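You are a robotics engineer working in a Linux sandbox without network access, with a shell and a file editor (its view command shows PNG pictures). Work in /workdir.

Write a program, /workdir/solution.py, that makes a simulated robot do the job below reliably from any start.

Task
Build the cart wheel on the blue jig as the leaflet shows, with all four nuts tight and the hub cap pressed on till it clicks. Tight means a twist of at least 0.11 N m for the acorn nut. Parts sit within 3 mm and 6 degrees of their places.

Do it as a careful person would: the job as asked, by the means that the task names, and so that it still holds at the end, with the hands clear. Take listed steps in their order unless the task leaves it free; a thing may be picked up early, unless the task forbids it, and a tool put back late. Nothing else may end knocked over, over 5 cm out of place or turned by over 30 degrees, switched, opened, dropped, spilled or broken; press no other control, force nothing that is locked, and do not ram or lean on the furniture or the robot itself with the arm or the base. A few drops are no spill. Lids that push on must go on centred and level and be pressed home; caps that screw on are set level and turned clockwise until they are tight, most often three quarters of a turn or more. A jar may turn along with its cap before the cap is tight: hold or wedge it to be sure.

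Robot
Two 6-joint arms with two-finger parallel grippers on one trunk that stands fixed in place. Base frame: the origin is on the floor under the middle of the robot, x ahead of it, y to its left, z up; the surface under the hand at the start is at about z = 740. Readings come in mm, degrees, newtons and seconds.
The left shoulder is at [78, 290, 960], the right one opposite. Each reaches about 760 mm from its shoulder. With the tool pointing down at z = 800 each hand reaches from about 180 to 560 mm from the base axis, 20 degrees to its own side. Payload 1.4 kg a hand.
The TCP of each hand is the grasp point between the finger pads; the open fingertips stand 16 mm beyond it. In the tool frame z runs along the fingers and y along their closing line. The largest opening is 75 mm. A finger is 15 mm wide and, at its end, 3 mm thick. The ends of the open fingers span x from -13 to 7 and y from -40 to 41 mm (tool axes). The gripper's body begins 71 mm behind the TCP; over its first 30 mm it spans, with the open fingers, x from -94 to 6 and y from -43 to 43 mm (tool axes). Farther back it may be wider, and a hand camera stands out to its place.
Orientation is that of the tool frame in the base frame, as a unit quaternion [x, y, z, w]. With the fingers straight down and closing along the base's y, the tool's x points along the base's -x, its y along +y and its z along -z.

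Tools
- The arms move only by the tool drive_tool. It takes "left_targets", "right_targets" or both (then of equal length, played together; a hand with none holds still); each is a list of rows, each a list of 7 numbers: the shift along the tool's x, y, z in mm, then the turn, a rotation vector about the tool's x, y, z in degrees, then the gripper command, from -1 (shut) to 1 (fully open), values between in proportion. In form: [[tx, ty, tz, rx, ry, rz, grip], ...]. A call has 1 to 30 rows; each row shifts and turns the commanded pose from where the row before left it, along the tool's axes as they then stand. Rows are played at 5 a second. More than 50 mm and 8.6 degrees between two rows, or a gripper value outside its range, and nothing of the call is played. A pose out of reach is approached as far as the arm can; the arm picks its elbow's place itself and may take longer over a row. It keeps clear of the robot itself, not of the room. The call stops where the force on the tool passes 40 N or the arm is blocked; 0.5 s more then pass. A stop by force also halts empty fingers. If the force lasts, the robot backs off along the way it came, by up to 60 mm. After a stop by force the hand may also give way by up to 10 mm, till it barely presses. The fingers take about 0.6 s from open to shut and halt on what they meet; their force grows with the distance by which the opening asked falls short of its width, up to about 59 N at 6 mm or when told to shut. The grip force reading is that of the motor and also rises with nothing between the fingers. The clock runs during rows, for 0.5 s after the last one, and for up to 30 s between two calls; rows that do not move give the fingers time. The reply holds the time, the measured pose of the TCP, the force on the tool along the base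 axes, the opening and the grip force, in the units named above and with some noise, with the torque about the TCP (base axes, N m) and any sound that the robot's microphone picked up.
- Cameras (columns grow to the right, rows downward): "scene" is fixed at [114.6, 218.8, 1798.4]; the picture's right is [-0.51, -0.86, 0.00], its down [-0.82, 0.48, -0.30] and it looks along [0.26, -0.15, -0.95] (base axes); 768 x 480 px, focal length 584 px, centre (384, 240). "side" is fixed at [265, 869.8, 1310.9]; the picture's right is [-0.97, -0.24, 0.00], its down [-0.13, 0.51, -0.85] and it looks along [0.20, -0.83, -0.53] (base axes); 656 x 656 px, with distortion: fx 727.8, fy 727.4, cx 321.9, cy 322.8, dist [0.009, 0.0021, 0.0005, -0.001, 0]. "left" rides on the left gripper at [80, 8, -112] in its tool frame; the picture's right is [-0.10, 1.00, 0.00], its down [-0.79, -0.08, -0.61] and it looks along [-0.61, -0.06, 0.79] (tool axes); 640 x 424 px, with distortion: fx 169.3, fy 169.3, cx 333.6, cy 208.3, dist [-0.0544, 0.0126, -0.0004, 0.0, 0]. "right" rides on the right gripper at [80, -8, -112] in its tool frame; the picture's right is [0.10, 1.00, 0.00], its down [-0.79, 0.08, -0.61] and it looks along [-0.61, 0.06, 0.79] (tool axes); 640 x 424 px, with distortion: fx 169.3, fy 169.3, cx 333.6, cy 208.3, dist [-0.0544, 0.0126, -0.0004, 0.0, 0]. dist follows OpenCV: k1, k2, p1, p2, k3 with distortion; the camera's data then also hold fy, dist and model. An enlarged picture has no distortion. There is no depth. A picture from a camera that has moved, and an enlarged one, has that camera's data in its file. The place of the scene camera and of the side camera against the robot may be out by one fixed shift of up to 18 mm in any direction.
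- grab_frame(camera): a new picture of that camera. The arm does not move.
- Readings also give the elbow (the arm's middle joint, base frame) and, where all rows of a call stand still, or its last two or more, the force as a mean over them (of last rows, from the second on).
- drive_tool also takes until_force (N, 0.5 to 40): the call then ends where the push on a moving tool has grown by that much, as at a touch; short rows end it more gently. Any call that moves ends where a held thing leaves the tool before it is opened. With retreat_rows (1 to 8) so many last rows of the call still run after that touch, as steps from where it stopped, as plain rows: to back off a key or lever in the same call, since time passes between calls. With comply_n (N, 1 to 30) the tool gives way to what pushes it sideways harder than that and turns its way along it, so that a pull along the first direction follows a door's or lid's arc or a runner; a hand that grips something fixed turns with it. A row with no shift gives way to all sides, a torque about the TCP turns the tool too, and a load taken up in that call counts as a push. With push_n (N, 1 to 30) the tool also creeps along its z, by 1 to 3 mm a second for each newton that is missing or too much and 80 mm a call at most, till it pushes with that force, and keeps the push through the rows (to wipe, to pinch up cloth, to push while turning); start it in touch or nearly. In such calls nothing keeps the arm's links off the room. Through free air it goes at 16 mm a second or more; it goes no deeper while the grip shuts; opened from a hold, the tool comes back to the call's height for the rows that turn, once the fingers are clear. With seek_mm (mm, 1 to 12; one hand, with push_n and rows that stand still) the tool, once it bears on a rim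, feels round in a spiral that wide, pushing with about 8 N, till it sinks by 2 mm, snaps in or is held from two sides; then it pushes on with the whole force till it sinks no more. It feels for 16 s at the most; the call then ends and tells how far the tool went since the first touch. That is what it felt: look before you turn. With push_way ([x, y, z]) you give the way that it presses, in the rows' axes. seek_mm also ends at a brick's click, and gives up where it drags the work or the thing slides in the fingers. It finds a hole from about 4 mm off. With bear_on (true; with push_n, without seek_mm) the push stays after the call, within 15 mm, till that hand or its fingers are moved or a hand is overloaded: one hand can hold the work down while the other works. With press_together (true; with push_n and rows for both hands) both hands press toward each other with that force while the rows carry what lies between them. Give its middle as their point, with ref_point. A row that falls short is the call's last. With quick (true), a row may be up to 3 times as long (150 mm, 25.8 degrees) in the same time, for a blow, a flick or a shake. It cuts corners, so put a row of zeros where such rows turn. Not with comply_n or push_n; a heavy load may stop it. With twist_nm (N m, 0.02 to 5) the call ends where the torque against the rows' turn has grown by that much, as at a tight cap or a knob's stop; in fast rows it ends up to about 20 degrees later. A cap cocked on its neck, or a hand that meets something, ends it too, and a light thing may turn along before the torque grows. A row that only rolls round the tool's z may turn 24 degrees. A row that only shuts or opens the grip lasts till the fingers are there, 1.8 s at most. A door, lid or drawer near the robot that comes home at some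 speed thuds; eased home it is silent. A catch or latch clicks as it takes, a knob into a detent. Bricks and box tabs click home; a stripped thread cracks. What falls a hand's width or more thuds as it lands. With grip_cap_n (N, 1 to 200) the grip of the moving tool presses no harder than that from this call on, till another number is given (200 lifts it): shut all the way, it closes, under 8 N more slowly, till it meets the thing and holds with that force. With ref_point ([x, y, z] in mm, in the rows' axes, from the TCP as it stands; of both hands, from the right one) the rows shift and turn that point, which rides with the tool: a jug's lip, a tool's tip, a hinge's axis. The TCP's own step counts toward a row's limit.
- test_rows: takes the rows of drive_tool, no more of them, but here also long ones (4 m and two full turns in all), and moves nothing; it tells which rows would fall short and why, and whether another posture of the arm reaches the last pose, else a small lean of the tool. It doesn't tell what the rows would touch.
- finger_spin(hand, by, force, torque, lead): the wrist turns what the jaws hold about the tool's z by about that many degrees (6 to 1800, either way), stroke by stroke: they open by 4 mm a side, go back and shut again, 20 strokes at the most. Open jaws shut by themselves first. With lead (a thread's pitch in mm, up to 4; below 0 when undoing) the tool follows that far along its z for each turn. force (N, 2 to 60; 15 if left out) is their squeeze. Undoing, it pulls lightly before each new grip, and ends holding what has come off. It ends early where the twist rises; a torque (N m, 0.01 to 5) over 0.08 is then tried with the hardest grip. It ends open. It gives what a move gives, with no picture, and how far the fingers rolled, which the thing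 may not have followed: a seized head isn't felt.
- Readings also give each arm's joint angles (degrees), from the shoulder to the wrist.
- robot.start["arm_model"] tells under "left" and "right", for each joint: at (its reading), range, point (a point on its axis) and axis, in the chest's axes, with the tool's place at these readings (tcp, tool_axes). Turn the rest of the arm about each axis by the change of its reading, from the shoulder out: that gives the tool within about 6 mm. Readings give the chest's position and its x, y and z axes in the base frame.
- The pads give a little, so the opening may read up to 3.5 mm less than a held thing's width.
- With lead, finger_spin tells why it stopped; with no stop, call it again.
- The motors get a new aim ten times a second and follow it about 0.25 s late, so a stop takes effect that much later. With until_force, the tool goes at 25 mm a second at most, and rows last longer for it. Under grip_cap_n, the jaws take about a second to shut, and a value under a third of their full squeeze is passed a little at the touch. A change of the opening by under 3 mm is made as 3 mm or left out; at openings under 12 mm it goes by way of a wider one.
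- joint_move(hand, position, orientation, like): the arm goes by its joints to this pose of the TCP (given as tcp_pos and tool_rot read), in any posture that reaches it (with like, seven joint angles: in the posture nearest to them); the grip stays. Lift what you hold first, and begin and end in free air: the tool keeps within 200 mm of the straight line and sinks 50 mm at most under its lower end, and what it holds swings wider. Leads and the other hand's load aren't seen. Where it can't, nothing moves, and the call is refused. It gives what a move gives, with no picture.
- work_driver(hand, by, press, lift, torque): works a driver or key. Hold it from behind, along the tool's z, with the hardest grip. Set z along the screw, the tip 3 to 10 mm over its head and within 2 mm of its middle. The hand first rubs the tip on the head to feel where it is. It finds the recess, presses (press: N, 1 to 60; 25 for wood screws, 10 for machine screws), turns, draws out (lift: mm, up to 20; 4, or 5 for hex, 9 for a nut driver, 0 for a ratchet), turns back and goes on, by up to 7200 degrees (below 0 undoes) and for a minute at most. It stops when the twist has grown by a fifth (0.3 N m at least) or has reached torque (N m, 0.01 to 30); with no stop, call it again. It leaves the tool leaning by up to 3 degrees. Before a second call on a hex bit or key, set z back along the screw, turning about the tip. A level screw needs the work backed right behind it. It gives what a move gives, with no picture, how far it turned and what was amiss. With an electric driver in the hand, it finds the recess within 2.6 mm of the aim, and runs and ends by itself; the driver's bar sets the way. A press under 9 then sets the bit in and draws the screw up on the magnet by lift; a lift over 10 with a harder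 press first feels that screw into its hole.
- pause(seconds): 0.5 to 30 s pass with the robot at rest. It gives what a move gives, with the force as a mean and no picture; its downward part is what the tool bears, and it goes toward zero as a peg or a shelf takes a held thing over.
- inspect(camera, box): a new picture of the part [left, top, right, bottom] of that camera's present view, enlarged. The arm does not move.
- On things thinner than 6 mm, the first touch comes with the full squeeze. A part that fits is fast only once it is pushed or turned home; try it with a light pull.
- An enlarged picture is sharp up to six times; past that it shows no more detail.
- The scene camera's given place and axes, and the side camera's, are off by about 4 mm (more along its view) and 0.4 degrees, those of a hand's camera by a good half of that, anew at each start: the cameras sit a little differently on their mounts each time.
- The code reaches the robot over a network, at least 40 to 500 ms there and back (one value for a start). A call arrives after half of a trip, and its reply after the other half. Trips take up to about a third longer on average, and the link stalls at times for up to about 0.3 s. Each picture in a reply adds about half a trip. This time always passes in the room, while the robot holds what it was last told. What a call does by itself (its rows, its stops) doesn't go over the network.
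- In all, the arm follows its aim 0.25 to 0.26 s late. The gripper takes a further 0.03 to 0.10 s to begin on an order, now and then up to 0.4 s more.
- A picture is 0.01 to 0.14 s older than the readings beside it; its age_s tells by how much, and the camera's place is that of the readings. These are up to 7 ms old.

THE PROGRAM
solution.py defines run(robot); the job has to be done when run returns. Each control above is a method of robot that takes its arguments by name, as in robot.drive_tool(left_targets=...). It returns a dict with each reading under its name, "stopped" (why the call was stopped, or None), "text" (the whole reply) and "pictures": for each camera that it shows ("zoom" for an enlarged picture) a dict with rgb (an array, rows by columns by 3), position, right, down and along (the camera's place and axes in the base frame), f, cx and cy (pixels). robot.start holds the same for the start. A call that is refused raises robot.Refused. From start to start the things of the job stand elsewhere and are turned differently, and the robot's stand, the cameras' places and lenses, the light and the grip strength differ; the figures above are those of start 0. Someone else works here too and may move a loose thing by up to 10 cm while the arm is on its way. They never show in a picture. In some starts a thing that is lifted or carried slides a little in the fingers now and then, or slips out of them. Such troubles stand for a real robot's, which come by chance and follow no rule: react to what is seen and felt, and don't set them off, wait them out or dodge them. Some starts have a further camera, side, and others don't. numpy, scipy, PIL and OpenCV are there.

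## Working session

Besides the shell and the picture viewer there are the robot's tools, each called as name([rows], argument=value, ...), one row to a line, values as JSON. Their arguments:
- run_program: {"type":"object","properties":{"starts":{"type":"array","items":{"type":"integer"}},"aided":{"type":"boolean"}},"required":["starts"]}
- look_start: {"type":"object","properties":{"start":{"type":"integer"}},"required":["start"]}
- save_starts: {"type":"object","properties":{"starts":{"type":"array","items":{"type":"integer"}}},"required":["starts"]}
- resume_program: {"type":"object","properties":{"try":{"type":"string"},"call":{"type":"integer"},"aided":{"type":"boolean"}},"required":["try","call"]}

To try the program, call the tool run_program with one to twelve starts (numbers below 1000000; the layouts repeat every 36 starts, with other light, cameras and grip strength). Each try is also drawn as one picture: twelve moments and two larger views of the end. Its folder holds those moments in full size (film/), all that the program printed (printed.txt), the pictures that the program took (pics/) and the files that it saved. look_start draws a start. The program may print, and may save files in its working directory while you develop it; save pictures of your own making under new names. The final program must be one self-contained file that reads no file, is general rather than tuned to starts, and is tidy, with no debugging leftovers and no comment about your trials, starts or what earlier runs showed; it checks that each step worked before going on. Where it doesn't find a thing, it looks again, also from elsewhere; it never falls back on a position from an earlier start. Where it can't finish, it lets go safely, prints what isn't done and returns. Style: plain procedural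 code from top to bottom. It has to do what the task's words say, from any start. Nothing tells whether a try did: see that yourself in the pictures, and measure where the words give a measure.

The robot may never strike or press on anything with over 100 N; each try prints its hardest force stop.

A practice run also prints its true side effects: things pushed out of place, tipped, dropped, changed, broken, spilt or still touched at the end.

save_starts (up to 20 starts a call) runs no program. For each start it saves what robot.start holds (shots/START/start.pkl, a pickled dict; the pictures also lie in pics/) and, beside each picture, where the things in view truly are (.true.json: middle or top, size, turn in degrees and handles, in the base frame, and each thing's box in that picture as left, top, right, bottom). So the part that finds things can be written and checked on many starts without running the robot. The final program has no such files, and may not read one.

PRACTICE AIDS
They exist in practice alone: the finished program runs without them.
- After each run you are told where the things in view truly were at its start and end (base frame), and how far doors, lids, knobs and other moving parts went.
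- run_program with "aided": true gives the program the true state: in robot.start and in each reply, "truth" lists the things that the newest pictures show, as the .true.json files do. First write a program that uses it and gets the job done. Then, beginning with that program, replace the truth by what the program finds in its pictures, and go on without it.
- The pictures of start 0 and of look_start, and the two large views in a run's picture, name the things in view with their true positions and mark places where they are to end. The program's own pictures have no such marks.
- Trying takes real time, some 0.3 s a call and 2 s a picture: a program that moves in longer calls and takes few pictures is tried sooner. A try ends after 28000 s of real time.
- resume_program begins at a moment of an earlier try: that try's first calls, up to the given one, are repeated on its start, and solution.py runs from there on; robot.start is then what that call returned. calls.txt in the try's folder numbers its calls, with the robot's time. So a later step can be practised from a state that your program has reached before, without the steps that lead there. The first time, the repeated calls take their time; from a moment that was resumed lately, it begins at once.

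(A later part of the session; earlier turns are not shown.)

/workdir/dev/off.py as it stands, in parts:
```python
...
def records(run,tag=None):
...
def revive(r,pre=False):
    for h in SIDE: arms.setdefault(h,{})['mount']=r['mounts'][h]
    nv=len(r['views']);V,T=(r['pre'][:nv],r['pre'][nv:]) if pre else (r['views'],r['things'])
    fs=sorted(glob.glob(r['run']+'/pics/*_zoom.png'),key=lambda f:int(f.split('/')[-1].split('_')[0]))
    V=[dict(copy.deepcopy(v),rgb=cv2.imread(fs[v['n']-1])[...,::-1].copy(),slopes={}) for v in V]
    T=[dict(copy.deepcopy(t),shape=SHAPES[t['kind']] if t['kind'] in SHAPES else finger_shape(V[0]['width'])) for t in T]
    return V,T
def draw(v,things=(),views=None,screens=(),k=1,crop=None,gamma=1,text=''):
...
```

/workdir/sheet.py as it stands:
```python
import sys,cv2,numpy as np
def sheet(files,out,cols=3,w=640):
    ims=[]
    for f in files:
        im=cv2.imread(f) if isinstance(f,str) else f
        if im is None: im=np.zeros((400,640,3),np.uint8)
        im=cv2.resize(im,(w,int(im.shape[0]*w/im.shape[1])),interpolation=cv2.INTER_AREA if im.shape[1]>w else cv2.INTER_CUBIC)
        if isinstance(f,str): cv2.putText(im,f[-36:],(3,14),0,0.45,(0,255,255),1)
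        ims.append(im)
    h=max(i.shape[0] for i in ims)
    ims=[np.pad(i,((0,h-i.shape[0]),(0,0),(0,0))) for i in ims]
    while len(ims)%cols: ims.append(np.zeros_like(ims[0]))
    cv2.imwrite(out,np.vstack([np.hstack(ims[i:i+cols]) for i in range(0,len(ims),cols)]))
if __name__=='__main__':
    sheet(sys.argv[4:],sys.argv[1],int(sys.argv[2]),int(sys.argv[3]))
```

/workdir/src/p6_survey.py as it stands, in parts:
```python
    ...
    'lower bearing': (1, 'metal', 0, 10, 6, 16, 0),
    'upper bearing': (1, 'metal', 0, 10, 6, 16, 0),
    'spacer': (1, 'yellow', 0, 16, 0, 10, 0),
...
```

run_program(starts=[3,8,12])

```text
start 3: the program ran to its end; ended at 413 s after 255 calls; force stops 0; side effects: none; picture: runs/012_start3/film.png
truly, at the start (base frame, mm): red rim half middle [383.0, -173.0, 766.0], turned -85.0 degrees; white rim half middle [598.0, -157.0, 748.0], turned -76.0 degrees; ribbed cart tire middle [417.0, 300.0, 761.0], turned -87.0 degrees; flanged bearing middle [337.0, 469.0, 746.0], turned -110.0 degrees; flanged bearing middle [482.0, 442.0, 746.0], turned 9.0 degrees; brass spacer middle [591.0, 460.0, 754.0], turned -108.0 degrees; orange dust seal middle [371.0, -324.0, 744.0], turned -114.0 degrees; rim bolt middle [322.0, 89.0, 751.0], turned -116.0 degrees; yellow zinc washer middle [668.0, 258.0, 758.0], turned -96.0 degrees; rim bolt middle [417.0, 106.0, 751.0], turned -110.0 degrees; yellow zinc washer middle [663.0, 216.0, 758.0], turned -96.0 degrees; rim bolt middle [401.0, 33.0, 751.0], turned -60.0 degrees; yellow zinc washer middle [658.0, 174.0, 758.0], turned -96.0 degrees; rim bolt middle [350.0, -7.0, 751.0], turned -71.0 degrees; yellow zinc washer middle [654.0, 133.0, 758.0], turned -96.0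 degrees; acorn nut middle [530.0, -269.0, 751.0], turned 32.0 degrees
truly, at the end (base frame, mm): red rim half middle [383.0, -173.0, 766.0], turned -85.0 degrees; white rim half middle [598.0, -157.0, 748.0], turned -76.0 degrees; ribbed cart tire middle [417.0, 300.0, 761.0], turned -87.0 degrees; flanged bearing middle [337.0, 469.0, 746.0], turned -110.0 degrees; flanged bearing middle [482.0, 442.0, 746.0], turned 9.0 degrees; brass spacer middle [668.0, 487.0, 754.0], turned -109.0 degrees; orange dust seal middle [371.0, -324.0, 744.0], turned -114.0 degrees; rim bolt middle [322.0, 89.0, 751.0], turned -116.0 degrees; yellow zinc washer middle [668.0, 258.0, 758.0], turned -96.0 degrees; rim bolt middle [417.0, 106.0, 751.0], turned -110.0 degrees; yellow zinc washer middle [663.0, 216.0, 758.0], turned -96.0 degrees; rim bolt middle [401.0, 33.0, 751.0], turned -60.0 degrees; yellow zinc washer middle [658.0, 174.0, 758.0], turned -96.0 degrees; rim bolt middle [350.0, -7.0, 751.0], turned -71.0 degrees; yellow zinc washer middle [654.0, 133.0, 758.0], turned -96.0 degrees; acorn nut middle [530.0, -269.0, 751.0], turned 32.0 degrees

start 8: the program ran to its end; ended at 381 s after 294 calls; force stops 0; side effects: none; picture: runs/012_start8/film.png
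truly, at the start (base frame, mm): 
truly, at the end (base frame, mm):

start 12: the program crashed; ended at 90 s after 53 calls; force stops 0; side effects: none; picture: runs/012_start12/film.png
truly, at the start (base frame, mm): red rim half middle [390.0, -202.0, 766.0], turned -93.0 degrees; white rim half middle [592.0, -140.0, 748.0], turned -91.0 degrees; ribbed cart tire middle [418.0, 265.0, 761.0], turned -88.0 degrees; flanged bearing middle [356.0, 441.0, 746.0], turned -73.0 degrees; flanged bearing middle [526.0, 412.0, 746.0], turned 1.0 degrees; brass spacer middle [498.0, 465.0, 754.0], turned -84.0 degrees; orange dust seal middle [344.0, -377.0, 744.0], turned -66.0 degrees; rim bolt middle [443.0, 132.0, 751.0], turned -80.0 degrees; yellow zinc washer middle [570.0, 328.0, 758.0], turned -86.0 degrees; rim bolt middle [333.0, 106.0, 751.0], turned -95.0 degrees; yellow zinc washer middle [573.0, 286.0, 758.0], turned -86.0 degrees; rim bolt middle [405.0, -71.0, 751.0], turned -77.0 degrees; yellow zinc washer middle [576.0, 244.0, 758.0], turned -86.0 degrees; rim bolt middle [349.0, 16.0, 751.0], turned -87.0 degrees; yellow zinc washer middle [579.0, 202.0, 758.0], turned -86.0 degrees; acorn nut middle [452.0, -320.0, 751.0], turned -15.0 degrees
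truly, at the end (base frame, mm): red rim half middle [390.0, -202.0, 766.0], turned -93.0 degrees; white rim half middle [592.0, -140.0, 748.0], turned -91.0 degrees; ribbed cart tire middle [418.0, 265.0, 761.0], turned -88.0 degrees; flanged bearing middle [356.0, 441.0, 746.0], turned -73.0 degrees; flanged bearing middle [526.0, 412.0, 746.0], turned 1.0 degrees; brass spacer middle [498.0, 465.0, 754.0], turned -84.0 degrees; orange dust seal middle [344.0, -377.0, 744.0], turned -66.0 degrees; rim bolt middle [443.0, 132.0, 751.0], turned -80.0 degrees; yellow zinc washer middle [570.0, 328.0, 758.0], turned -86.0 degrees; rim bolt middle [333.0, 106.0, 751.0], turned -95.0 degrees; yellow zinc washer middle [573.0, 286.0, 758.0], turned -86.0 degrees; rim bolt middle [405.0, -71.0, 751.0], turned -77.0 degrees; yellow zinc washer middle [576.0, 244.0, 758.0], turned -86.0 degrees; rim bolt middle [349.0, 16.0, 751.0], turned -87.0 degrees; yellow zinc washer middle [579.0, 202.0, 758.0], turned -86.0 degrees; acorn nut middle [452.0, -320.0, 751.0], turned -15.0 degrees
Traceback (most recent call last):
  File "solution.py", line 1066, in run
    wake(Spy(robot)); get_ready(); checkpoint('cal')
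                      ~~~~~~~~~^^
  File "solution.py", line 862, in get_ready
    calibrate(hand)
    ~~~~~~~~~^^^^^^
  File "solution.py", line 853, in calibrate
    raise Trouble(f'the {hand} camera could not measure the jig')
<run_path>.Trouble: the right camera could not measure the jig
```

```bash
cd /workdir; grep -E "fingers|cal right" runs/012_start12/log.txt | cut -c1-150; for s in 3 8; do grep -v "cal " runs/012_start$s/log.txt | grep -v close | sed 's/lower bearing/lb/g; s/upper bearing/ub/g' | cut -c1-170; done; cat > dev/m9.py <<'E'
exec(open('dev/off.py').read())
ims=[]
for r in records('012_start3','close'):
    V,T=revive(r);ims.append(draw(V[0],T,k=2,crop=T[0],text=f"{T[0]['kind']} {T[0]['match']:.2f}"))
sheet(ims,'v/a.png',8,250)
E
python dev/m9.py
```

```text
[3|5s] fingers left 0.99 [ 3.11  0.87 -6.25 -0.02  0.07 -0.  ]
[6|10s] fingers right 1.00 [ 0.88  0.22 -5.15  0.    0.01  0.  ]
[37|64s] cal right True 0.16 355 [ 1.63  1.06  0.58 -0.61  0.31  0.16]
[39|68s] cal right True 0.23 332 [ 2.46 -8.55  1.57 -0.22  2.08  0.35]
[41|72s] cal right True 0.31 324 [ 6.17 -8.19  6.49 -0.39 -0.22  0.13]
[43|75s] cal right True 0.30 243 [  7.21 -10.15   5.65   1.31  -0.67  -1.32]
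[45|78s] cal right True 0.29 176 [  6.94 -12.26   4.79  -0.63   1.48  -0.65]
[47|81s] cal right True 0.21 352 [ 0.24 -3.67 -1.94 -2.06  0.01  1.49]
[49|84s] cal right True 0.83 198 [ 1.89  1.83  1.69 -1.16  4.04  1.87]
[51|87s] cal right True 0.87 311 [ 3.18 -3.33  3.53  0.63 -0.01  0.35]
[53|90s] cal right False 0.88 389 [ 5.21 -0.56  1.6   0.25  0.89 -0.37]
[3|5s] fingers left 0.98 [ 0.42  1.11  1.19 -0.05  0.04 -0.  ]
[6|11s] fingers right 0.97 [-0.39 -2.93 -1.66 -0.03 -0.04  0.03]
[49|90s] identify [400.65 302.7  780.  ] [('tyre', 0.5, 208)]
[50|90s] identify [338.65 256.7  760.  ] [('cap', 0.25, 86)]
[51|90s] identify [332.65 350.7  760.  ] [('cap', 0.17, 90)]
[52|90s] identify [360.65 236.7  760.  ] [('cap', 0.23, 92)]
[53|90s] identify [412.65 224.7  760.  ] [('cap', 0.22, 99)]
[54|90s] identify [434.65 230.7  760.  ] [('cap', 0.12, 98)]
[55|90s] identify [460.65 370.7  760.  ] [('cap', 0.1, 86)]
[56|90s] identify [486.65 314.7  760.  ] [('cap', 0.18, 92)]
[57|90s] identify [466.65 448.7  750.  ] [('lb', 0.41, 123), ('ub', 0.63, 116), ('nut', 0.36, 35), ('bolt', 0.49, 43)]
[58|90s] identify [320.65 470.7  750.  ] [('lb', 0.47, 119), ('ub', 0.35, 110), ('nut', 0.5, 35), ('bolt', 0.36, 42)]
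[59|90s] identify [268.65 140.7  750.  ] [('lb', 0.15, 96), ('ub', 0.12, 85), ('nut', 0.25, 40), ('bolt', 0.26, 46)]
[60|90s] identify [322.65 340.7  750.  ] [('lb', 0.12, 156), ('ub', 0.11, 129), ('nut', 0.17, 51), ('bolt', 0.24, 45)]
[61|90s] identify [452.65 232.7  750.  ] [('lb', 0.06, 157), ('ub', 0.05, 139), ('nut', 0.11, 47), ('bolt', 0.08, 44)]
[62|90s] identify [470.65 250.7  750.  ] [('lb', 0.06, 152), ('ub', 0.06, 137), ('nut', 0.17, 47), ('bolt', 0.11, 44)]
[63|90s] identify [372.65 226.7  750.  ] [('lb', 0.09, 171), ('ub', 0.07, 131), ('nut', 0.21, 60), ('bolt', 0.21, 62)]
[64|90s] identify [418.65 228.7  750.  ] [('lb', 0.07, 160), ('ub', 0.09, 137), ('nut', 0.34, 51), ('bolt', 0.24, 54)]
[65|90s] identify [644.65 184.7  756.  ] [('spacer', 0.32, 58), ('washer', 0.84, 38)]
[66|90s] identify [646.65 226.7  756.  ] [('spacer', 0.3, 58), ('washer', 0.75, 38)]
[67|90s] identify [648.65 266.7  756.  ] [('spacer', 0.39, 56), ('washer', 0.75, 38)]
[68|90s] identify [630.65 142.7  756.  ] [('spacer', 0.33, 56), ('washer', 0.71, 38)]
[69|90s] identify [310.65  98.7  758.  ] [('lb', 0.13, 142), ('ub', 0.12, 128), ('nut', 0.41, 39), ('bolt', 0.68, 44)]
[70|90s] identify [402.65 116.7  758.  ] [('lb', 0.15, 135), ('ub', 0.18, 129), ('nut', 0.34, 39), ('bolt', 0.73, 44)]
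[71|90s] identify [338.65   8.7  758.  ] [('lb', 0.14, 127), ('ub', 0.11, 117), ('nut', 0.33, 35), ('bolt', 0.68, 41)]
[72|90s] identify [386.65  48.7  758.  ] [('lb', 0.2, 135), ('ub', 0.19, 123), ('nut', 0.44, 38), ('bolt', 0.77, 44)]
[73|90s] identify [272.65 204.7  758.  ] [('lb', 0.2, 80), ('ub', 0.19, 64), ('nut', 0.25, 51), ('bolt', 0.32, 45)]
[74|90s] identify [410.65 256.7  758.  ] [('lb', 0.17, 162), ('ub', 0.18, 135), ('nut', 0.26, 58), ('bolt', 0.32, 44)]
[75|90s] identify [370.65 266.7  758.  ] [('lb', 0.12, 172), ('ub', 0.13, 131), ('nut', 0.22, 56), ('bolt', 0.15, 46)]
[78|110s] identify [ 372.19 -178.05  770.  ] [('red rim half', 0.55, 212)]
[79|110s] identify [ 590.19 -156.05  750.  ] [('white rim half', 0.6, 273)]
[80|110s] identify [ 268.19 -146.05  760.  ] [('cap', 0.25, 40)]
[81|110s] identify [ 364.19 -322.05  747.  ] [('seal', 0.86, 78)]
[82|110s] identify [ 268.19 -144.05  750.  ] [('lb', 0.11, 114), ('ub', 0.12, 100), ('nut', 0.15, 40), ('bolt', 0.31, 44)]
[83|110s] identify [ 270.19 -184.05  750.  ] [('lb', 0.2, 104), ('ub', 0.14, 88), ('nut', 0.12, 46), ('bolt', 0.15, 46)]
[84|110s] identify [ 574.19 -346.05  750.  ] [('lb', 0.23, 52), ('ub', 0.2, 54), ('nut', 0.15, 28), ('bolt', 0.17, 42)]
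[85|110s] identify [ 560.19 -346.05  758.  ] [('lb', 0.12, 70), ('ub', 0.15, 77), ('nut', 0.15, 25), ('bolt', 0.11, 32)]
[86|110s] identify [ 274.19 -200.05  758.  ] [('lb', 0.1, 110), ('ub', 0.17, 90), ('nut', 0.21, 55), ('bolt', 0.27, 46)]
[87|110s] identify [338.19 -22.05 758.  ] [('lb', 0.1, 124), ('ub', 0.08, 117), ('nut', 0.32, 35), ('bolt', 0.58, 46)]
[88|110s] identify [ 508.19 -130.05  758.  ] [('lb', 0.04, 112), ('ub', 0.05, 111), ('nut', 0.12, 39), ('bolt', 0.09, 44)]
[89|110s] identify [ 286.19 -390.05  758.  ] [('lb', 0.06, 72), ('ub', 0.08, 63), ('nut', 0.48, 27), ('bolt', 0.19, 44)]
[90|110s] identify [ 442.19 -370.05  758.  ] [('lb', 0.14, 142), ('ub', 0.15, 128), ('nut', 0.64, 37), ('bolt', 0.45, 44)]
[91|110s] identify [382.19  11.95 758.  ] [('lb', 0.11, 123), ('ub', 0.16, 115), ('nut', 0.3, 34), ('bolt', 0.39, 43)]
[92|110s] identify [ 478.19 -362.05  758.  ] [('lb', 0.19, 139), ('ub', 0.2, 128), ('nut', 0.84, 38), ('bolt', 0.61, 44)]
[95|124s] identify [398.77 311.81 780.  ] [('tyre', 0.36, 216)]
[96|124s] identify [466.77 353.81 760.  ] [('cap', 0.18, 94)]
[97|124s] identify [328.77 343.81 760.  ] [('cap', 0.22, 91)]
[98|124s] identify [414.77 385.81 760.  ] [('cap', 0.23, 95)]
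[99|124s] identify [338.77 249.81 760.  ] [('cap', 0.09, 87)]
[100|124s] identify [478.77 281.81 760.  ] [('cap', 0.14, 87)]
[101|124s] identify [260.77 263.81 750.  ] [('lb', 0.08, 85), ('ub', 0.1, 87), ('nut', 0.34, 33), ('bolt', 0.28, 42)]
[102|124s] identify [316.77 471.81 750.  ] [('lb', 0.52, 167), ('ub', 0.52, 128), ('nut', 0.49, 55), ('bolt', 0.58, 49)]
[103|124s] identify [450.77 375.81 750.  ] [('lb', 0.06, 155), ('ub', 0.07, 137), ('nut', 0.09, 47), ('bolt', 0.15, 46)]
[104|124s] identify [422.77 387.81 750.  ] [('lb', 0.08, 158), ('ub', 0.07, 137), ('nut', 0.31, 49), ('bolt', 0.21, 44)]
[105|124s] identify [334.77 357.81 750.  ] [('lb', 0.12, 170), ('ub', 0.13, 129), ('nut', 0.19, 55), ('bolt', 0.16, 46)]
[106|124s] identify [376.77 385.81 750.  ] [('lb', 0.08, 171), ('ub', 0.12, 130), ('nut', 0.18, 56), ('bolt', 0.18, 45)]
[107|124s] identify [322.77 337.81 750.  ] [('lb', 0.09, 156), ('ub', 0.12, 124), ('nut', 0.23, 53), ('bolt', 0.17, 44)]
[108|124s] identify [260.77 323.81 750.  ] [('lb', 0.23, 65), ('ub', 0.22, 67), ('nut', 0.33, 35), ('bolt', 0.23, 42)]
[109|124s] identify [568.77 465.81 756.  ] [('spacer', 0.69, 65), ('washer', 0.61, 43)]
[110|124s] identify [268.77 339.81 758.  ] [('lb', 0.15, 76), ('ub', 0.18, 70), ('nut', 0.14, 48), ('bolt', 0.2, 44)]
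[111|124s] identify [326.77 377.81 758.  ] [('lb', 0.12, 168), ('ub', 0.12, 128), ('nut', 0.27, 53), ('bolt', 0.23, 48)]
[112|124s] identify [358.77 279.81 758.  ] [('lb', 0.17, 142), ('ub', 0.18, 127), ('nut', 0.27, 39), ('bolt', 0.26, 44)]
[113|124s] identify [406.77 263.81 758.  ] [('lb', 0.14, 143), ('ub', 0.15, 127), ('nut', 0.12, 36), ('bolt', 0.16, 44)]
[114|124s] identify [370.77 403.81 758.  ] [('lb', 0.16, 174), ('ub', 0.15, 133), ('nut', 0.2, 61), ('bolt', 0.16, 56)]
[115|124s] identify [410.77 407.81 758.  ] [('lb', 0.18, 162), ('ub', 0.12, 135), ('nut', 0.28, 57), ('bolt', 0.24, 54)]
[116|124s] identify [268.77 383.81 758.  ] [('lb', 0.06, 71), ('ub', 0.12, 53), ('nut', 0.1, 41), ('bolt', 0.1, 36)]
[119|142s] identify [ 575.2  -345.57  760.  ] [('cap', 0.73, 84)]
[120|142s] identify [ 263.2  -273.57  750.  ] [('lb', 0.12, 110), ('ub', 0.12, 103), ('nut', 0.22, 33), ('bolt', 0.31, 42)]
[121|142s] identify [ 267.2  -327.57  750.  ] [('lb', 0.11, 105), ('ub', 0.13, 95), ('nut', 0.33, 39), ('bolt', 0.32, 45)]
[122|142s] identify [ 513.2  -561.57  750.  ] [('lb', 0.17, 136), ('ub', 0.16, 124), ('nut', 0.13, 39), ('bolt', 0.1, 43)]
[123|142s] identify [ 369.2  -553.57  758.  ] [('lb', 0.09, 145), ('ub', 0.11, 129), ('nut', 0.21, 39), ('bolt', 0.2, 46)]
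[124|142s] identify [ 411.2  -551.57  758.  ] [('lb', 0.1, 144), ('ub', 0.15, 129), ('nut', 0.22, 39), ('bolt', 0.21, 44)]
[125|142s] identify [ 453.2  -551.57  758.  ] [('lb', 0.12, 143), ('ub', 0.18, 133), ('nut', 0.1, 38), ('bolt', 0.19, 44)]
[126|142s] identify [ 281.2  -531.57  758.  ] [('lb', 0.11, 67), ('ub', 0.15, 46), ('nut', 0.21, 35), ('bolt', 0.33, 29)]
[127|142s] identify [ 513.2  -271.57  758.  ] [('lb', 0.17, 136), ('ub', 0.15, 125), ('nut', 0.42, 39), ('bolt', 0.38, 44)]
[128|142s] identify [ 437.2  -551.57  758.  ] [('lb', 0.13, 142), ('ub', 0.15, 129), ('nut', 0.11, 36), ('bolt', 0.13, 44)]
[131|154s] identify [398.97 292.55 780.  ] [('tyre', 0.32, 122)]
[132|154s] identify [458.97 218.55 758.  ] [('lb', 0.08, 136), ('ub', 0.08, 127), ('nut', 0.28, 39), ('bolt', 0.21, 47)]
[133|154s] identify [492.97 166.55 758.  ] [('lb', 0.08, 114), ('ub', 0.08, 113), ('nut', 0.26, 24), ('bolt', 0.41, 27)]
[134|154s] identify [490.97 254.55 758.  ] [('lb', 0.09, 125), ('ub', 0.09, 119), ('nut', 0.26, 34), ('bolt', 0.11, 42)]
[135|154s] identify [514.97 166.55 758.  ] [('lb', 0.1, 115), ('ub', 0.09, 106), ('nut', 0.17, 29), ('bolt', 0.3, 28)]
[136|154s] identify [ 268.97 -143.45  758.  ] [('lb', 0.13, 77), ('ub', 0.11, 73), ('nut', 0.16, 37), ('bolt', 0.21, 43)]
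[140|167s] identify [387.66  27.76 758.  ] [('lb', 0.1, 138), ('ub', 0.12, 125), ('nut', 0.32, 42), ('bolt', 0.54, 42)]
[141|167s] identify [311.66  77.76 758.  ] [('lb', 0.08, 140), ('ub', 0.08, 127), ('nut', 0.33, 47), ('bolt', 0.68, 45)]
[142|167s] identify [401.66  91.76 758.  ] [('lb', 0.1, 127), ('ub', 0.12, 115), ('nut', 0.26, 38), ('bolt', 0.67, 43)]
[143|167s] identify [401.66 135.76 758.  ] [('lb', 0.08, 110), ('ub', 0.1, 112), ('nut', 0.13, 34), ('bolt', 0.26, 37)]
[144|167s] identify [ 479.66 -276.24  758.  ] [('lb', 0.18, 123), ('ub', 0.16, 116), ('nut', 0.47, 36), ('bolt', 0.41, 45)]
[145|167s] identify [403.66 187.76 758.  ] [('lb', 0.14, 123), ('ub', 0.11, 115), ('nut', 0.05, 35), ('bolt', 0.13, 41)]
[146|167s] identify [ 523.66 -268.24  758.  ] [('lb', 0.13, 124), ('ub', 0.17, 113), ('nut', 0.84, 34), ('bolt', 0.35, 41)]
[149|176s] identify [472.43 355.84 750.  ] [('lb', 0.05, 141), ('ub', 0.05, 124), ('nut', 0.13, 55), ('bolt', 0.12, 46)]
[150|176s] identify [460.43 231.84 750.  ] [('lb', 0.04, 96), ('ub', 0.07, 91), ('nut', 0.09, 33), ('bolt', 0.1, 42)]
[151|176s] identify [496.43 183.84 758.  ] [('lb', 0.08, 140), ('ub', 0.08, 130), ('nut', 0.08, 40), ('bolt', 0.09, 44)]
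[152|176s] identify [522.43 185.84 758.  ] [('lb', 0.1, 135), ('ub', 0.11, 125), ('nut', 0.09, 38), ('bolt', 0.12, 44)]
[153|176s] identify [466.43 373.84 758.  ] [('lb', 0.04, 136), ('ub', 0.04, 92), ('nut', 0.17, 37), ('bolt', 0.08, 58)]
[154|176s] identify [462.43 183.84 758.  ] [('lb', 0.12, 132), ('ub', 0.13, 118), ('nut', 0.11, 39), ('bolt', 0.07, 43)]
[155|176s] identify [476.43 183.84 758.  ] [('lb', 0.09, 142), ('ub', 0.12, 132), ('nut', 0.13, 39), ('bolt', 0.11, 45)]
[156|176s] identify [722.43 271.84 758.  ] [('lb', 0.21, 124), ('ub', 0.22, 115), ('nut', 0.25, 36), ('bolt', 0.22, 41)]
[159|186s] identify [ 576.72 -556.98  750.  ] [('lb', 0.12, 135), ('ub', 0.14, 125), ('nut', 0.12, 39), ('bolt', 0.16, 44)]
[160|186s] identify [ 530.72 -558.98  750.  ] [('lb', 0.07, 142), ('ub', 0.1, 131), ('nut', 0.11, 39), ('bolt', 0.14, 44)]
[161|186s] identify [ 698.72 -540.98  758.  ] [('lb', 0.05, 123), ('ub', 0.06, 117), ('nut', 0.38, 40), ('bolt', 0.17, 42)]
[162|186s] identify [ 508.72 -546.98  758.  ] [('lb', 0.06, 148), ('ub', 0.06, 135), ('nut', 0.13, 44), ('bolt', 0.11, 44)]
[163|186s] identify [ 536.72 -544.98  758.  ] [('lb', 0.08, 142), ('ub', 0.09, 129), ('nut', 0.11, 40), ('bolt', 0.07, 44)]
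[164|186s] identify [ 472.72 -278.98  758.  ] [('lb', 0.08, 163), ('ub', 0.1, 145), ('nut', 0.51, 50), ('bolt', 0.29, 53)]
[167|195s] identify [491.62 331.57 750.  ] [('lb', 0.13, 113), ('ub', 0.12, 102), ('nut', 0.22, 32), ('bolt', 0.27, 29)]
[168|195s] identify [485.62 279.57 750.  ] [('lb', 0.06, 124), ('ub', 0.08, 106), ('nut', 0.09, 40), ('bolt', 0.1, 44)]
[169|195s] identify [741.62 251.57 750.  ] [('lb', 0.31, 123), ('ub', 0.35, 118), ('nut', 0.39, 36), ('bolt', 0.35, 43)]
[174|205s] identify [394.81 306.42 780.  ] [('tyre', 0.57, 277)]
[175|205s] identify [316.81 474.42 750.  ] [('lb', 0.59, 145), ('ub', 0.48, 129), ('nut', 0.49, 39), ('bolt', 0.39, 43)]
[175|205s] missing []
[175|205s] ub [464.7  448.24 739.64  -0.01   0.     0.  ] 0.63
[175|205s] washer [640.68 184.83 756.91  -0.     0.     0.  ] 0.84
[175|205s] washer [644.75 226.38 756.91   0.     0.     0.  ] 0.75
[175|205s] washer [648.9  267.61 756.97  -0.     0.    -0.  ] 0.75
[175|205s] washer [636.18 143.65 756.79   0.     0.01  -0.  ] 0.71
[175|205s] bolt [309.21  95.19 740.     0.01  -0.     5.19] 0.68
[175|205s] bolt [403.17 113.59 739.85  -0.01  -0.01   9.59] 0.73
[175|205s] bolt [338.64   1.13 740.03  -0.01   0.01  -8.9 ] 0.68
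[175|205s] bolt [388.    41.77 740.02  -0.01   0.     1.29] 0.77
[175|205s] red rim half [ 374.69 -174.39  738.06   -0.06   -0.02    6.51] 0.55
[175|205s] white rim half [ 586.62 -155.85  738.64   -0.11    0.04   15.32] 0.60
[175|205s] seal [ 364.52 -324.9   740.9    -0.03   -0.01   -0.  ] 0.86
[175|205s] nut [ 442.79 -370.95  740.16   -0.01    0.01   -2.12] 0.64
[175|205s] nut [ 474.96 -364.1   740.13   -0.      0.01  -24.95] 0.84
[175|205s] spacer [568.14 465.5  739.53  -0.02   0.01   0.  ] 0.69
[175|205s] cap [ 573.95 -346.43  738.74   -0.02   -0.02    0.  ] 0.73
[175|205s] nut [ 523.68 -267.98  740.34   -0.      0.01  -27.41] 0.84
[175|205s] nut [ 472.27 -278.62  739.82    0.      0.01   -6.38] 0.51
[175|205s] tyre [400.51 306.76 739.     0.08   0.08  -0.  ] 0.57
[175|205s] lb [317.96 475.02 739.62   0.    -0.01   0.  ] 0.59
[175|205s] CHECKPOINT survey real 214 cpu 21
[198|268s]    >> left hand out of reach, approached as far as the arm can: row 17 (row 17: the arm would meet the robot's body; short by 12.0 mm and 0.0 degrees)
[3|4s] fingers left 0.95 [ 0.53 -1.53 -0.17  0.04 -0.01 -0.04]
[6|9s] fingers right 0.99 [ 4.51  1.09 -3.74  0.05  0.   -0.02]
[49|78s] identify [465.45 257.84 780.  ] [('tyre', 0.34, 272)]
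[50|78s] identify [415.45 197.84 760.  ] [('cap', 0.19, 95)]
[51|78s] identify [401.45 297.84 760.  ] [('cap', 0.16, 96)]
[52|78s] identify [505.45 333.84 760.  ] [('cap', 0.08, 82)]
[53|78s] identify [441.45 333.84 760.  ] [('cap', 0.15, 94)]
[54|78s] identify [471.45 173.84 760.  ] [('cap', 0.16, 95)]
[55|78s] identify [545.45 277.84 760.  ] [('cap', 0.1, 87)]
[56|78s] identify [449.45 401.84 750.  ] [('lb', 0.3, 135), ('ub', 0.59, 124), ('nut', 0.23, 38), ('bolt', 0.27, 44)]
[57|78s] identify [383.45 449.84 750.  ] [('lb', 0.54, 128), ('ub', 0.38, 121), ('nut', 0.37, 35), ('bolt', 0.33, 42)]
[58|78s] identify [505.45 439.84 756.  ] [('spacer', 0.67, 58), ('washer', 0.38, 39)]
[59|78s] identify [649.45 233.84 759.  ] [('spacer', 0.38, 58), ('washer', 0.78, 38)]
[60|78s] identify [639.45 191.84 759.  ] [('spacer', 0.34, 58), ('washer', 0.76, 38)]
[61|78s] identify [341.45  79.84 758.  ] [('lb', 0.13, 140), ('ub', 0.09, 126), ('nut', 0.24, 39), ('bolt', 0.62, 46)]
< truncated lines 158-165 >
...  ] [('lb', 0.09, 105), ('ub', 0.08, 106), ('nut', 0.18, 39), ('bolt', 0.28, 44)]
[70|78s] identify [287.45 281.84 750.  ] [('lb', 0.05, 161), ('ub', 0.08, 122), ('nut', 0.13, 56), ('bolt', 0.08, 49)]
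[71|78s] identify [537.45 343.84 750.  ] [('lb', 0.05, 122), ('ub', 0.02, 91), ('nut', 0.05, 38), ('bolt', 0.04, 44)]
[74|90s] identify [ 398.48 -217.44  770.  ] [('red rim half', 0.74, 227)]
[75|90s] identify [ 592.48 -237.44  750.  ] [('white rim half', 0.64, 317)]
[76|90s] identify [ 524.48 -379.44  760.  ] [('cap', 0.72, 84)]
[77|90s] identify [ 348.48 -353.44  747.  ] [('seal', 0.82, 74)]
[78|90s] identify [416.48 -33.44 758.  ] [('lb', 0.19, 126), ('ub', 0.15, 115), ('nut', 0.25, 35), ('bolt', 0.33, 43)]
[79|90s] identify [ 282.48 -201.44  758.  ] [('lb', 0.1, 139), ('ub', 0.16, 86), ('nut', 0.27, 55), ('bolt', 0.32, 50)]
[80|90s] identify [346.48 -91.44 758.  ] [('lb', 0.09, 143), ('ub', 0.12, 128), ('nut', 0.28, 39), ('bolt', 0.54, 44)]
[81|90s] identify [ 282.48 -145.44  758.  ] [('lb', 0.1, 142), ('ub', 0.13, 115), ('nut', 0.3, 48), ('bolt', 0.29, 44)]
[82|90s] identify [450.48 -87.44 758.  ] [('lb', 0.1, 143), ('ub', 0.1, 129), ('nut', 0.08, 38), ('bolt', 0.14, 44)]
[83|90s] identify [524.48 -89.44 758.  ] [('lb', 0.09, 134), ('ub', 0.11, 118), ('nut', 0.18, 40), ('bolt', 0.17, 44)]
[84|90s] identify [494.48 -89.44 758.  ] [('lb', 0.09, 138), ('ub', 0.07, 127), ('nut', 0.13, 39), ('bolt', 0.16, 44)]
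[85|90s] identify [ 368.48 -407.44  758.  ] [('lb', 0.14, 138), ('ub', 0.16, 124), ('nut', 0.81, 39), ('bolt', 0.28, 43)]
[88|98s] identify [462.62 265.88 780.  ] [('tyre', 0.3, 233)]
[89|98s] identify [254.62 243.88 758.  ] [('lb', 0.09, 139), ('ub', 0.09, 110), ('nut', 0.11, 37), ('bolt', 0.09, 44)]
[90|98s] identify [278.62 339.88 758.  ] [('lb', 0.07, 156), ('ub', 0.15, 131), ('nut', 0.2, 48), ('bolt', 0.19, 45)]
[91|98s] identify [542.62 633.88 758.  ] [('lb', 0.1, 117), ('ub', 0.12, 113), ('nut', 0.15, 34), ('bolt', 0.11, 42)]
[92|98s] identify [542.62 321.88 758.  ] [('lb', 0.06, 116), ('ub', 0.04, 102), ('nut', 0.12, 40), ('bolt', 0.1, 45)]
[93|98s] identify [286.62 271.88 758.  ] [('lb', 0.11, 140), ('ub', 0.13, 126), ('nut', 0.34, 39), ('bolt', 0.25, 44)]
[94|98s] identify [292.62 571.88 758.  ] [('lb', 0.04, 137), ('ub', 0.06, 114), ('nut', 0.19, 39), ('bolt', 0.13, 44)]
[95|98s] identify [286.62 469.88 758.  ] [('lb', 0.03, 169), ('ub', 0.06, 129), ('nut', 0.09, 54), ('bolt', 0.06, 49)]
[96|98s] identify [292.62 627.88 758.  ] [('lb', 0.06, 102), ('ub', 0.06, 95), ('nut', 0.14, 38), ('bolt', 0.11, 44)]
[97|98s] identify [288.62 419.88 758.  ] [('lb', 0.05, 171), ('ub', 0.06, 130), ('nut', 0.07, 56), ('bolt', 0.08, 49)]
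[100|106s] identify [ 275.32 -342.54  758.  ] [('lb', 0.12, 110), ('ub', 0.16, 87), ('nut', 0.31, 48), ('bolt', 0.25, 44)]
[101|106s] identify [ 277.32 -266.54  758.  ] [('lb', 0.15, 143), ('ub', 0.15, 122), ('nut', 0.22, 36), ('bolt', 0.17, 44)]
[102|106s] identify [ 505.32 -614.54  758.  ] [('lb', 0.18, 125), ('ub', 0.21, 119), ('nut', 0.23, 38), ('bolt', 0.13, 42)]
[103|106s] identify [ 401.32 -392.54  758.  ] [('lb', 0.11, 166), ('ub', 0.17, 135), ('nut', 0.76, 59), ('bolt', 0.68, 55)]
[104|106s] identify [ 435.32 -384.54  758.  ] [('lb', 0.17, 165), ('ub', 0.17, 142), ('nut', 0.7, 52), ('bolt', 0.55, 54)]
[105|106s] identify [ 555.32 -446.54  758.  ] [('lb', 0.21, 143), ('ub', 0.19, 133), ('nut', 0.57, 39), ('bolt', 0.57, 44)]
[106|106s] identify [ 365.32 -612.54  758.  ] [('lb', 0.11, 135), ('ub', 0.1, 123), ('nut', 0.16, 39), ('bolt', 0.22, 48)]
[107|106s] identify [ 327.32 -610.54  758.  ] [('lb', 0.07, 136), ('ub', 0.07, 124), ('nut', 0.4, 37), ('bolt', 0.2, 47)]
[108|106s] identify [ 279.32 -212.54  758.  ] [('lb', 0.1, 136), ('ub', 0.1, 124), ('nut', 0.16, 38), ('bolt', 0.15, 43)]
[111|114s] identify [461.02 248.57 780.  ] [('tyre', 0.22, 187)]
[112|114s] identify [347.02 -71.43 758.  ] [('lb', 0.11, 136), ('ub', 0.07, 120), ('nut', 0.38, 39), ('bolt', 0.64, 43)]
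[113|114s] identify [483.02 252.57 758.  ] [('lb', 0.01, 127), ('ub', 0.01, 119), ('nut', 0.02, 34), ('bolt', 0.02, 41)]
[114|114s] identify [505.02 100.57 758.  ] [('lb', 0.08, 113), ('ub', 0.06, 125), ('nut', 0.28, 25), ('bolt', 0.2, 31)]
[115|114s] identify [475.02 154.57 758.  ] [('lb', 0.05, 143), ('ub', 0.06, 134), ('nut', 0.14, 40), ('bolt', 0.11, 47)]
[116|114s] identify [455.02 102.57 758.  ] [('lb', 0.13, 123), ('ub', 0.17, 122), ('nut', 0.31, 32), ('bolt', 0.23, 26)]
[117|114s] identify [579.02  98.57 758.  ] [('lb', 0.2, 102), ('ub', 0.14, 100), ('nut', 0.25, 27), ('bolt', 0.39, 28)]
[118|114s] identify [ 279.02 -147.43  758.  ] [('lb', 0.11, 74), ('ub', 0.05, 64), ('nut', 0.15, 39), ('bolt', 0.21, 44)]
[119|114s] identify [557.02 100.57 758.  ] [('lb', 0.12, 103), ('ub', 0.08, 104), ('nut', 0.36, 28), ('bolt', 0.24, 32)]
[123|126s] identify [287.63 -20.86 758.  ] [('lb', 0.2, 67), ('ub', 0.2, 54), ('nut', 0.21, 38), ('bolt', 0.32, 32)]
[124|126s] identify [287.63  59.14 758.  ] [('lb', 0.07, 98), ('ub', 0.05, 87), ('nut', 0.15, 46), ('bolt', 0.15, 44)]
[125|126s] identify [469.63 133.14 758.  ] [('lb', 0.18, 129), ('ub', 0.14, 123), ('nut', 0.18, 39), ('bolt', 0.16, 44)]
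[126|126s] identify [289.63 115.14 758.  ] [('lb', 0.05, 117), ('ub', 0.05, 112), ('nut', 0.16, 36), ('bolt', 0.12, 44)]
[127|126s] identify [507.63 147.14 758.  ] [('lb', 0.13, 127), ('ub', 0.14, 119), ('nut', 0.19, 36), ('bolt', 0.25, 42)]
[128|126s] identify [423.63 147.14 758.  ] [('lb', 0.15, 129), ('ub', 0.16, 121), ('nut', 0.18, 38), ('bolt', 0.22, 42)]
[129|126s] identify [339.63  57.14 758.  ] [('lb', 0.08, 141), ('ub', 0.09, 123), ('nut', 0.23, 47), ('bolt', 0.71, 44)]
[132|132s] identify [462.7  262.27 780.  ] [('tyre', 0.61, 54)]
[133|132s] identify [662.7  316.27 759.  ] [('spacer', 0.35, 66), ('washer', 0.71, 42)]
[134|132s] identify [656.7  274.27 759.  ] [('spacer', 0.36, 67), ('washer', 0.74, 43)]
[135|132s] identify [738.7  302.27 758.  ] [('lb', 0.16, 123), ('ub', 0.19, 117), ('nut', 0.19, 36), ('bolt', 0.1, 42)]
[136|132s] identify [556.7  630.27 758.  ] [('lb', 0.08, 125), ('ub', 0.07, 117), ('nut', 0.17, 36), ('bolt', 0.22, 46)]
[137|132s] identify [498.7  636.27 758.  ] [('lb', 0.06, 104), ('ub', 0.08, 106), ('nut', 0.15, 39), ('bolt', 0.12, 44)]
[138|132s] identify [514.7  632.27 758.  ] [('lb', 0.08, 130), ('ub', 0.08, 123), ('nut', 0.14, 35), ('bolt', 0.09, 42)]
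[139|132s] identify [540.7  630.27 758.  ] [('lb', 0.06, 125), ('ub', 0.07, 122), ('nut', 0.12, 39), ('bolt', 0.15, 41)]
[142|140s] identify [ 562.03 -608.59  758.  ] [('lb', 0.11, 127), ('ub', 0.12, 120), ('nut', 0.16, 34), ('bolt', 0.23, 41)]
[143|140s] identify [ 536.03 -608.59  758.  ] [('lb', 0.1, 135), ('ub', 0.09, 125), ('nut', 0.07, 38), ('bolt', 0.11, 44)]
[144|140s] identify [ 576.03 -608.59  758.  ] [('lb', 0.13, 127), ('ub', 0.12, 119), ('nut', 0.13, 35), ('bolt', 0.16, 42)]
[145|140s] identify [ 552.03 -448.59  758.  ] [('lb', 0.13, 162), ('ub', 0.15, 146), ('nut', 0.44, 50), ('bolt', 0.4, 53)]
[146|140s] identify [ 508.03 -610.59  758.  ] [('lb', 0.07, 134), ('ub', 0.09, 129), ('nut', 0.17, 40), ('bolt', 0.14, 44)]
[147|140s] identify [ 614.03 -612.59  758.  ] [('lb', 0.09, 123), ('ub', 0.08, 117), ('nut', 0.17, 34), ('bolt', 0.11, 42)]
[150|146s] identify [476.76 108.71 758.  ] [('lb', 0.06, 148), ('ub', 0.05, 144), ('nut', 0.11, 48), ('bolt', 0.13, 49)]
[153|149s] identify [ 727.67 -120.31  758.  ] [('lb', 0.21, 127), ('ub', 0.14, 119), ('nut', 0.26, 34), ('bolt', 0.38, 41)]
[154|149s] identify [469.67 -82.31 758.  ] [('lb', 0.06, 154), ('ub', 0.1, 126), ('nut', 0.08, 51), ('bolt', 0.1, 55)]
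[155|149s] identify [519.67 -84.31 758.  ] [('lb', 0.07, 156), ('ub', 0.06, 141), ('nut', 0.14, 43), ('bolt', 0.14, 46)]
[156|149s] identify [567.67 -86.31 758.  ] [('lb', 0.15, 133), ('ub', 0.11, 129), ('nut', 0.26, 46), ('bolt', 0.19, 46)]
[159|155s] identify [236.5  210.41 758.  ] [('lb', 0.17, 143), ('ub', 0.13, 126), ('nut', 0.42, 39), ('bolt', 0.27, 44)]
[160|155s] identify [196.5  172.41 758.  ] [('lb', 0.08, 136), ('ub', 0.07, 123), ('nut', 0.13, 36), ('bolt', 0.07, 44)]
[161|155s] identify [292.5  586.41 758.  ] [('lb', 0.1, 123), ('ub', 0.08, 115), ('nut', 0.32, 34), ('bolt', 0.21, 45)]
[162|155s] identify [286.5  538.41 758.  ] [('lb', 0.09, 130), ('ub', 0.07, 120), ('nut', 0.31, 34), ('bolt', 0.21, 46)]
[163|155s] identify [290.5  486.41 758.  ] [('lb', 0.05, 144), ('ub', 0.09, 128), ('nut', 0.37, 39), ('bolt', 0.23, 46)]
[164|155s] identify [156.5  162.41 758.  ] [('lb', 0.1, 102), ('ub', 0.04, 121), ('nut', 0.36, 39), ('bolt', 0.26, 44)]
[165|155s] identify [290.5  510.41 758.  ] [('lb', 0.07, 135), ('ub', 0.07, 123), ('nut', 0.32, 37), ('bolt', 0.21, 44)]
[166|155s] identify [278.5  454.41 758.  ] [('lb', 0.06, 146), ('ub', 0.11, 127), ('nut', 0.35, 40), ('bolt', 0.22, 45)]
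[167|155s] identify [280.5  206.41 758.  ] [('lb', 0.1, 144), ('ub', 0.07, 127), ('nut', 0.36, 39), ('bolt', 0.25, 44)]
[170|162s] identify [ 257.53 -530.92  758.  ] [('lb', 0.1, 135), ('ub', 0.07, 123), ('nut', 0.36, 38), ('bolt', 0.14, 44)]
[171|162s] identify [ 261.53 -506.92  758.  ] [('lb', 0.14, 141), ('ub', 0.12, 127), ('nut', 0.27, 37), ('bolt', 0.19, 44)]
[172|162s] identify [ 207.53 -540.92  758.  ] [('lb', 0.06, 135), ('ub', 0.05, 124), ('nut', 0.36, 40), ('bolt', 0.16, 43)]
[173|162s] identify [ 239.53 -270.92  758.  ] [('lb', 0.12, 159), ('ub', 0.13, 125), ('nut', 0.28, 53), ('bolt', 0.22, 46)]
[174|162s] identify [ 221.53 -448.92  758.  ] [('lb', 0.11, 150), ('ub', 0.12, 128), ('nut', 0.24, 39), ('bolt', 0.3, 44)]
[175|162s] identify [ 265.53 -462.92  758.  ] [('lb', 0.16, 148), ('ub', 0.13, 130), ('nut', 0.3, 39), ('bolt', 0.27, 44)]
[176|162s] identify [ 273.53 -150.92  758.  ] [('lb', 0.11, 136), ('ub', 0.08, 122), ('nut', 0.21, 39), ('bolt', 0.22, 43)]
[177|162s] identify [ 197.53 -308.92  758.  ] [('lb', 0.14, 164), ('ub', 0.11, 126), ('nut', 0.2, 54), ('bolt', 0.22, 45)]
[180|169s] identify [344.05 -71.51 758.  ] [('lb', 0.08, 133), ('ub', 0.11, 118), ('nut', 0.3, 38), ('bolt', 0.55, 40)]
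[181|169s] identify [238.05  56.49 758.  ] [('lb', 0.12, 165), ('ub', 0.11, 124), ('nut', 0.27, 53), ('bolt', 0.28, 47)]
[182|169s] identify [196.05  18.49 758.  ] [('lb', 0.11, 148), ('ub', 0.09, 126), ('nut', 0.21, 40), ('bolt', 0.16, 44)]
[183|169s] identify [288.05 356.49 758.  ] [('lb', 0.08, 123), ('ub', 0.07, 115), ('nut', 0.29, 34), ('bolt', 0.15, 41)]
[184|169s] identify [282.05  54.49 758.  ] [('lb', 0.1, 163), ('ub', 0.09, 128), ('nut', 0.18, 55), ('bolt', 0.17, 46)]
[185|169s] identify [276.05 300.49 758.  ] [('lb', 0.05, 135), ('ub', 0.07, 123), ('nut', 0.37, 39), ('bolt', 0.25, 44)]
[186|169s] identify [276.05 248.49 758.  ] [('lb', 0.08, 144), ('ub', 0.08, 127), ('nut', 0.22, 39), ('bolt', 0.27, 44)]
[187|169s] identify [278.05 202.49 758.  ] [('lb', 0.07, 158), ('ub', 0.08, 125), ('nut', 0.14, 54), ('bolt', 0.18, 44)]
[190|176s] identify [412.38 -26.48 758.  ] [('lb', 0.22, 135), ('ub', 0.17, 125), ('nut', 0.3, 36), ('bolt', 0.4, 40)]
[191|176s] identify [ 242.38 -112.48  758.  ] [('lb', 0.12, 173), ('ub', 0.15, 132), ('nut', 0.27, 54), ('bolt', 0.34, 51)]
[192|176s] identify [ 202.38 -150.48  758.  ] [('lb', 0.13, 166), ('ub', 0.17, 127), ('nut', 0.25, 55), ('bolt', 0.15, 46)]
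[193|176s] identify [ 266.38 -310.48  758.  ] [('lb', 0.13, 132), ('ub', 0.12, 120), ('nut', 0.42, 37), ('bolt', 0.2, 45)]
[194|176s] identify [278.38 123.52 758.  ] [('lb', 0.11, 123), ('ub', 0.08, 116), ('nut', 0.36, 34), ('bolt', 0.35, 42)]
[195|176s] identify [ 268.38 -358.48  758.  ] [('lb', 0.13, 123), ('ub', 0.11, 116), ('nut', 0.27, 34), ('bolt', 0.25, 41)]
[196|176s] identify [278.38  79.52 758.  ] [('lb', 0.11, 135), ('ub', 0.07, 121), ('nut', 0.38, 34), ('bolt', 0.36, 43)]
[197|176s] identify [416.38  85.52 758.  ] [('lb', 0.15, 115), ('ub', 0.18, 110), ('nut', 0.17, 36), ('bolt', 0.22, 38)]
[198|176s] identify [ 222.38 -338.48  758.  ] [('lb', 0.1, 126), ('ub', 0.06, 121), ('nut', 0.34, 36), ('bolt', 0.14, 42)]
[201|185s] identify [568.84 639.14 758.  ] [('lb', 0.14, 137), ('ub', 0.16, 128), ('nut', 0.26, 42), ('bolt', 0.27, 44)]
[202|185s] identify [424.84 643.14 758.  ] [('lb', 0.06, 156), ('ub', 0.08, 139), ('nut', 0.15, 46), ('bolt', 0.11, 44)]
[203|185s] identify [460.84 643.14 758.  ] [('lb', 0.08, 146), ('ub', 0.09, 134), ('nut', 0.16, 46), ('bolt', 0.16, 44)]
[204|185s] identify [444.84 643.14 758.  ] [('lb', 0.06, 152), ('ub', 0.08, 135), ('nut', 0.13, 46), ('bolt', 0.15, 48)]
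[205|185s] identify [522.84 641.14 758.  ] [('lb', 0.1, 144), ('ub', 0.09, 131), ('nut', 0.18, 45), ('bolt', 0.12, 44)]
[206|185s] identify [506.84 647.14 758.  ] [('lb', 0.08, 146), ('ub', 0.12, 134), ('nut', 0.1, 44), ('bolt', 0.15, 43)]
[207|185s] identify [480.84 643.14 758.  ] [('lb', 0.08, 147), ('ub', 0.11, 133), ('nut', 0.09, 44), ('bolt', 0.13, 44)]
[210|193s] identify [ 629.88 -630.19  758.  ] [('lb', 0.14, 135), ('ub', 0.13, 126), ('nut', 0.38, 40), ('bolt', 0.31, 44)]
[211|193s] identify [ 543.88 -618.19  758.  ] [('lb', 0.16, 146), ('ub', 0.17, 134), ('nut', 0.15, 45), ('bolt', 0.1, 44)]
[212|193s] identify [ 603.88 -620.19  758.  ] [('lb', 0.11, 138), ('ub', 0.13, 129), ('nut', 0.47, 42), ('bolt', 0.3, 48)]
[213|193s] identify [ 669.88 -634.19  758.  ] [('lb', 0.1, 101), ('ub', 0.15, 78), ('nut', 0.22, 36), ('bolt', 0.33, 41)]
[214|193s] identify [ 549.88 -448.19  758.  ] [('lb', 0.16, 151), ('ub', 0.18, 137), ('nut', 0.53, 45), ('bolt', 0.47, 43)]
[214|193s] missing []
[214|193s] ub [448.79 401.67 739.14  -0.03   0.01   0.  ] 0.59
[214|193s] lb [383.   450.06 739.67  -0.    -0.01   0.  ] 0.54
[214|193s] spacer [504.03 439.09 739.6    0.     0.02   0.  ] 0.67
[214|193s] washer [647.79 233.81 757.03  -0.     0.    -0.  ] 0.78
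[214|193s] washer [640.61 192.94 756.96  -0.     0.    -0.  ] 0.76
[214|193s] bolt [341.74  74.18 740.13   0.     0.01   3.31] 0.62
[214|193s] bolt [416.22  -6.38 740.23  -0.    -0.01  -7.69] 0.69
[214|193s] bolt [437.12 112.48 740.07   0.    -0.01 -19.37] 0.68
[214|193s] red rim half [ 403.32 -216.16  736.53   -0.01    0.04    7.93] 0.74
[214|193s] white rim half [ 591.64 -238.19  738.6     0.     -0.09    6.39] 0.64
[214|193s] cap [ 520.6  -376.17  740.64   -0.      0.      0.  ] 0.72
[214|193s] seal [ 348.78 -355.53  741.16   -0.04    0.     -0.  ] 0.82
[214|193s] bolt [347.11 -88.48 739.94  -0.01  -0.   -31.42] 0.54
[214|193s] nut [ 367.92 -406.5   740.21    0.01    0.01   13.21] 0.81
[214|193s] nut [ 400.87 -392.26  740.11   -0.02    0.01    5.63] 0.76
[214|193s] nut [ 434.67 -386.08  739.84   -0.01   -0.01  -31.74] 0.70
[214|193s] tyre [465.44 260.16 739.41   0.02   0.    -0.  ] 0.61
[214|193s] washer [662.5  316.84 756.75   0.     0.01  -0.  ] 0.71
[214|193s] washer [655.34 276.01 756.85   0.     0.01   0.  ] 0.74
[214|193s] nut [ 551.1  -448.4   740.11    0.      0.     33.18] 0.53
[214|193s] CHECKPOINT survey real 229 cpu 28
```

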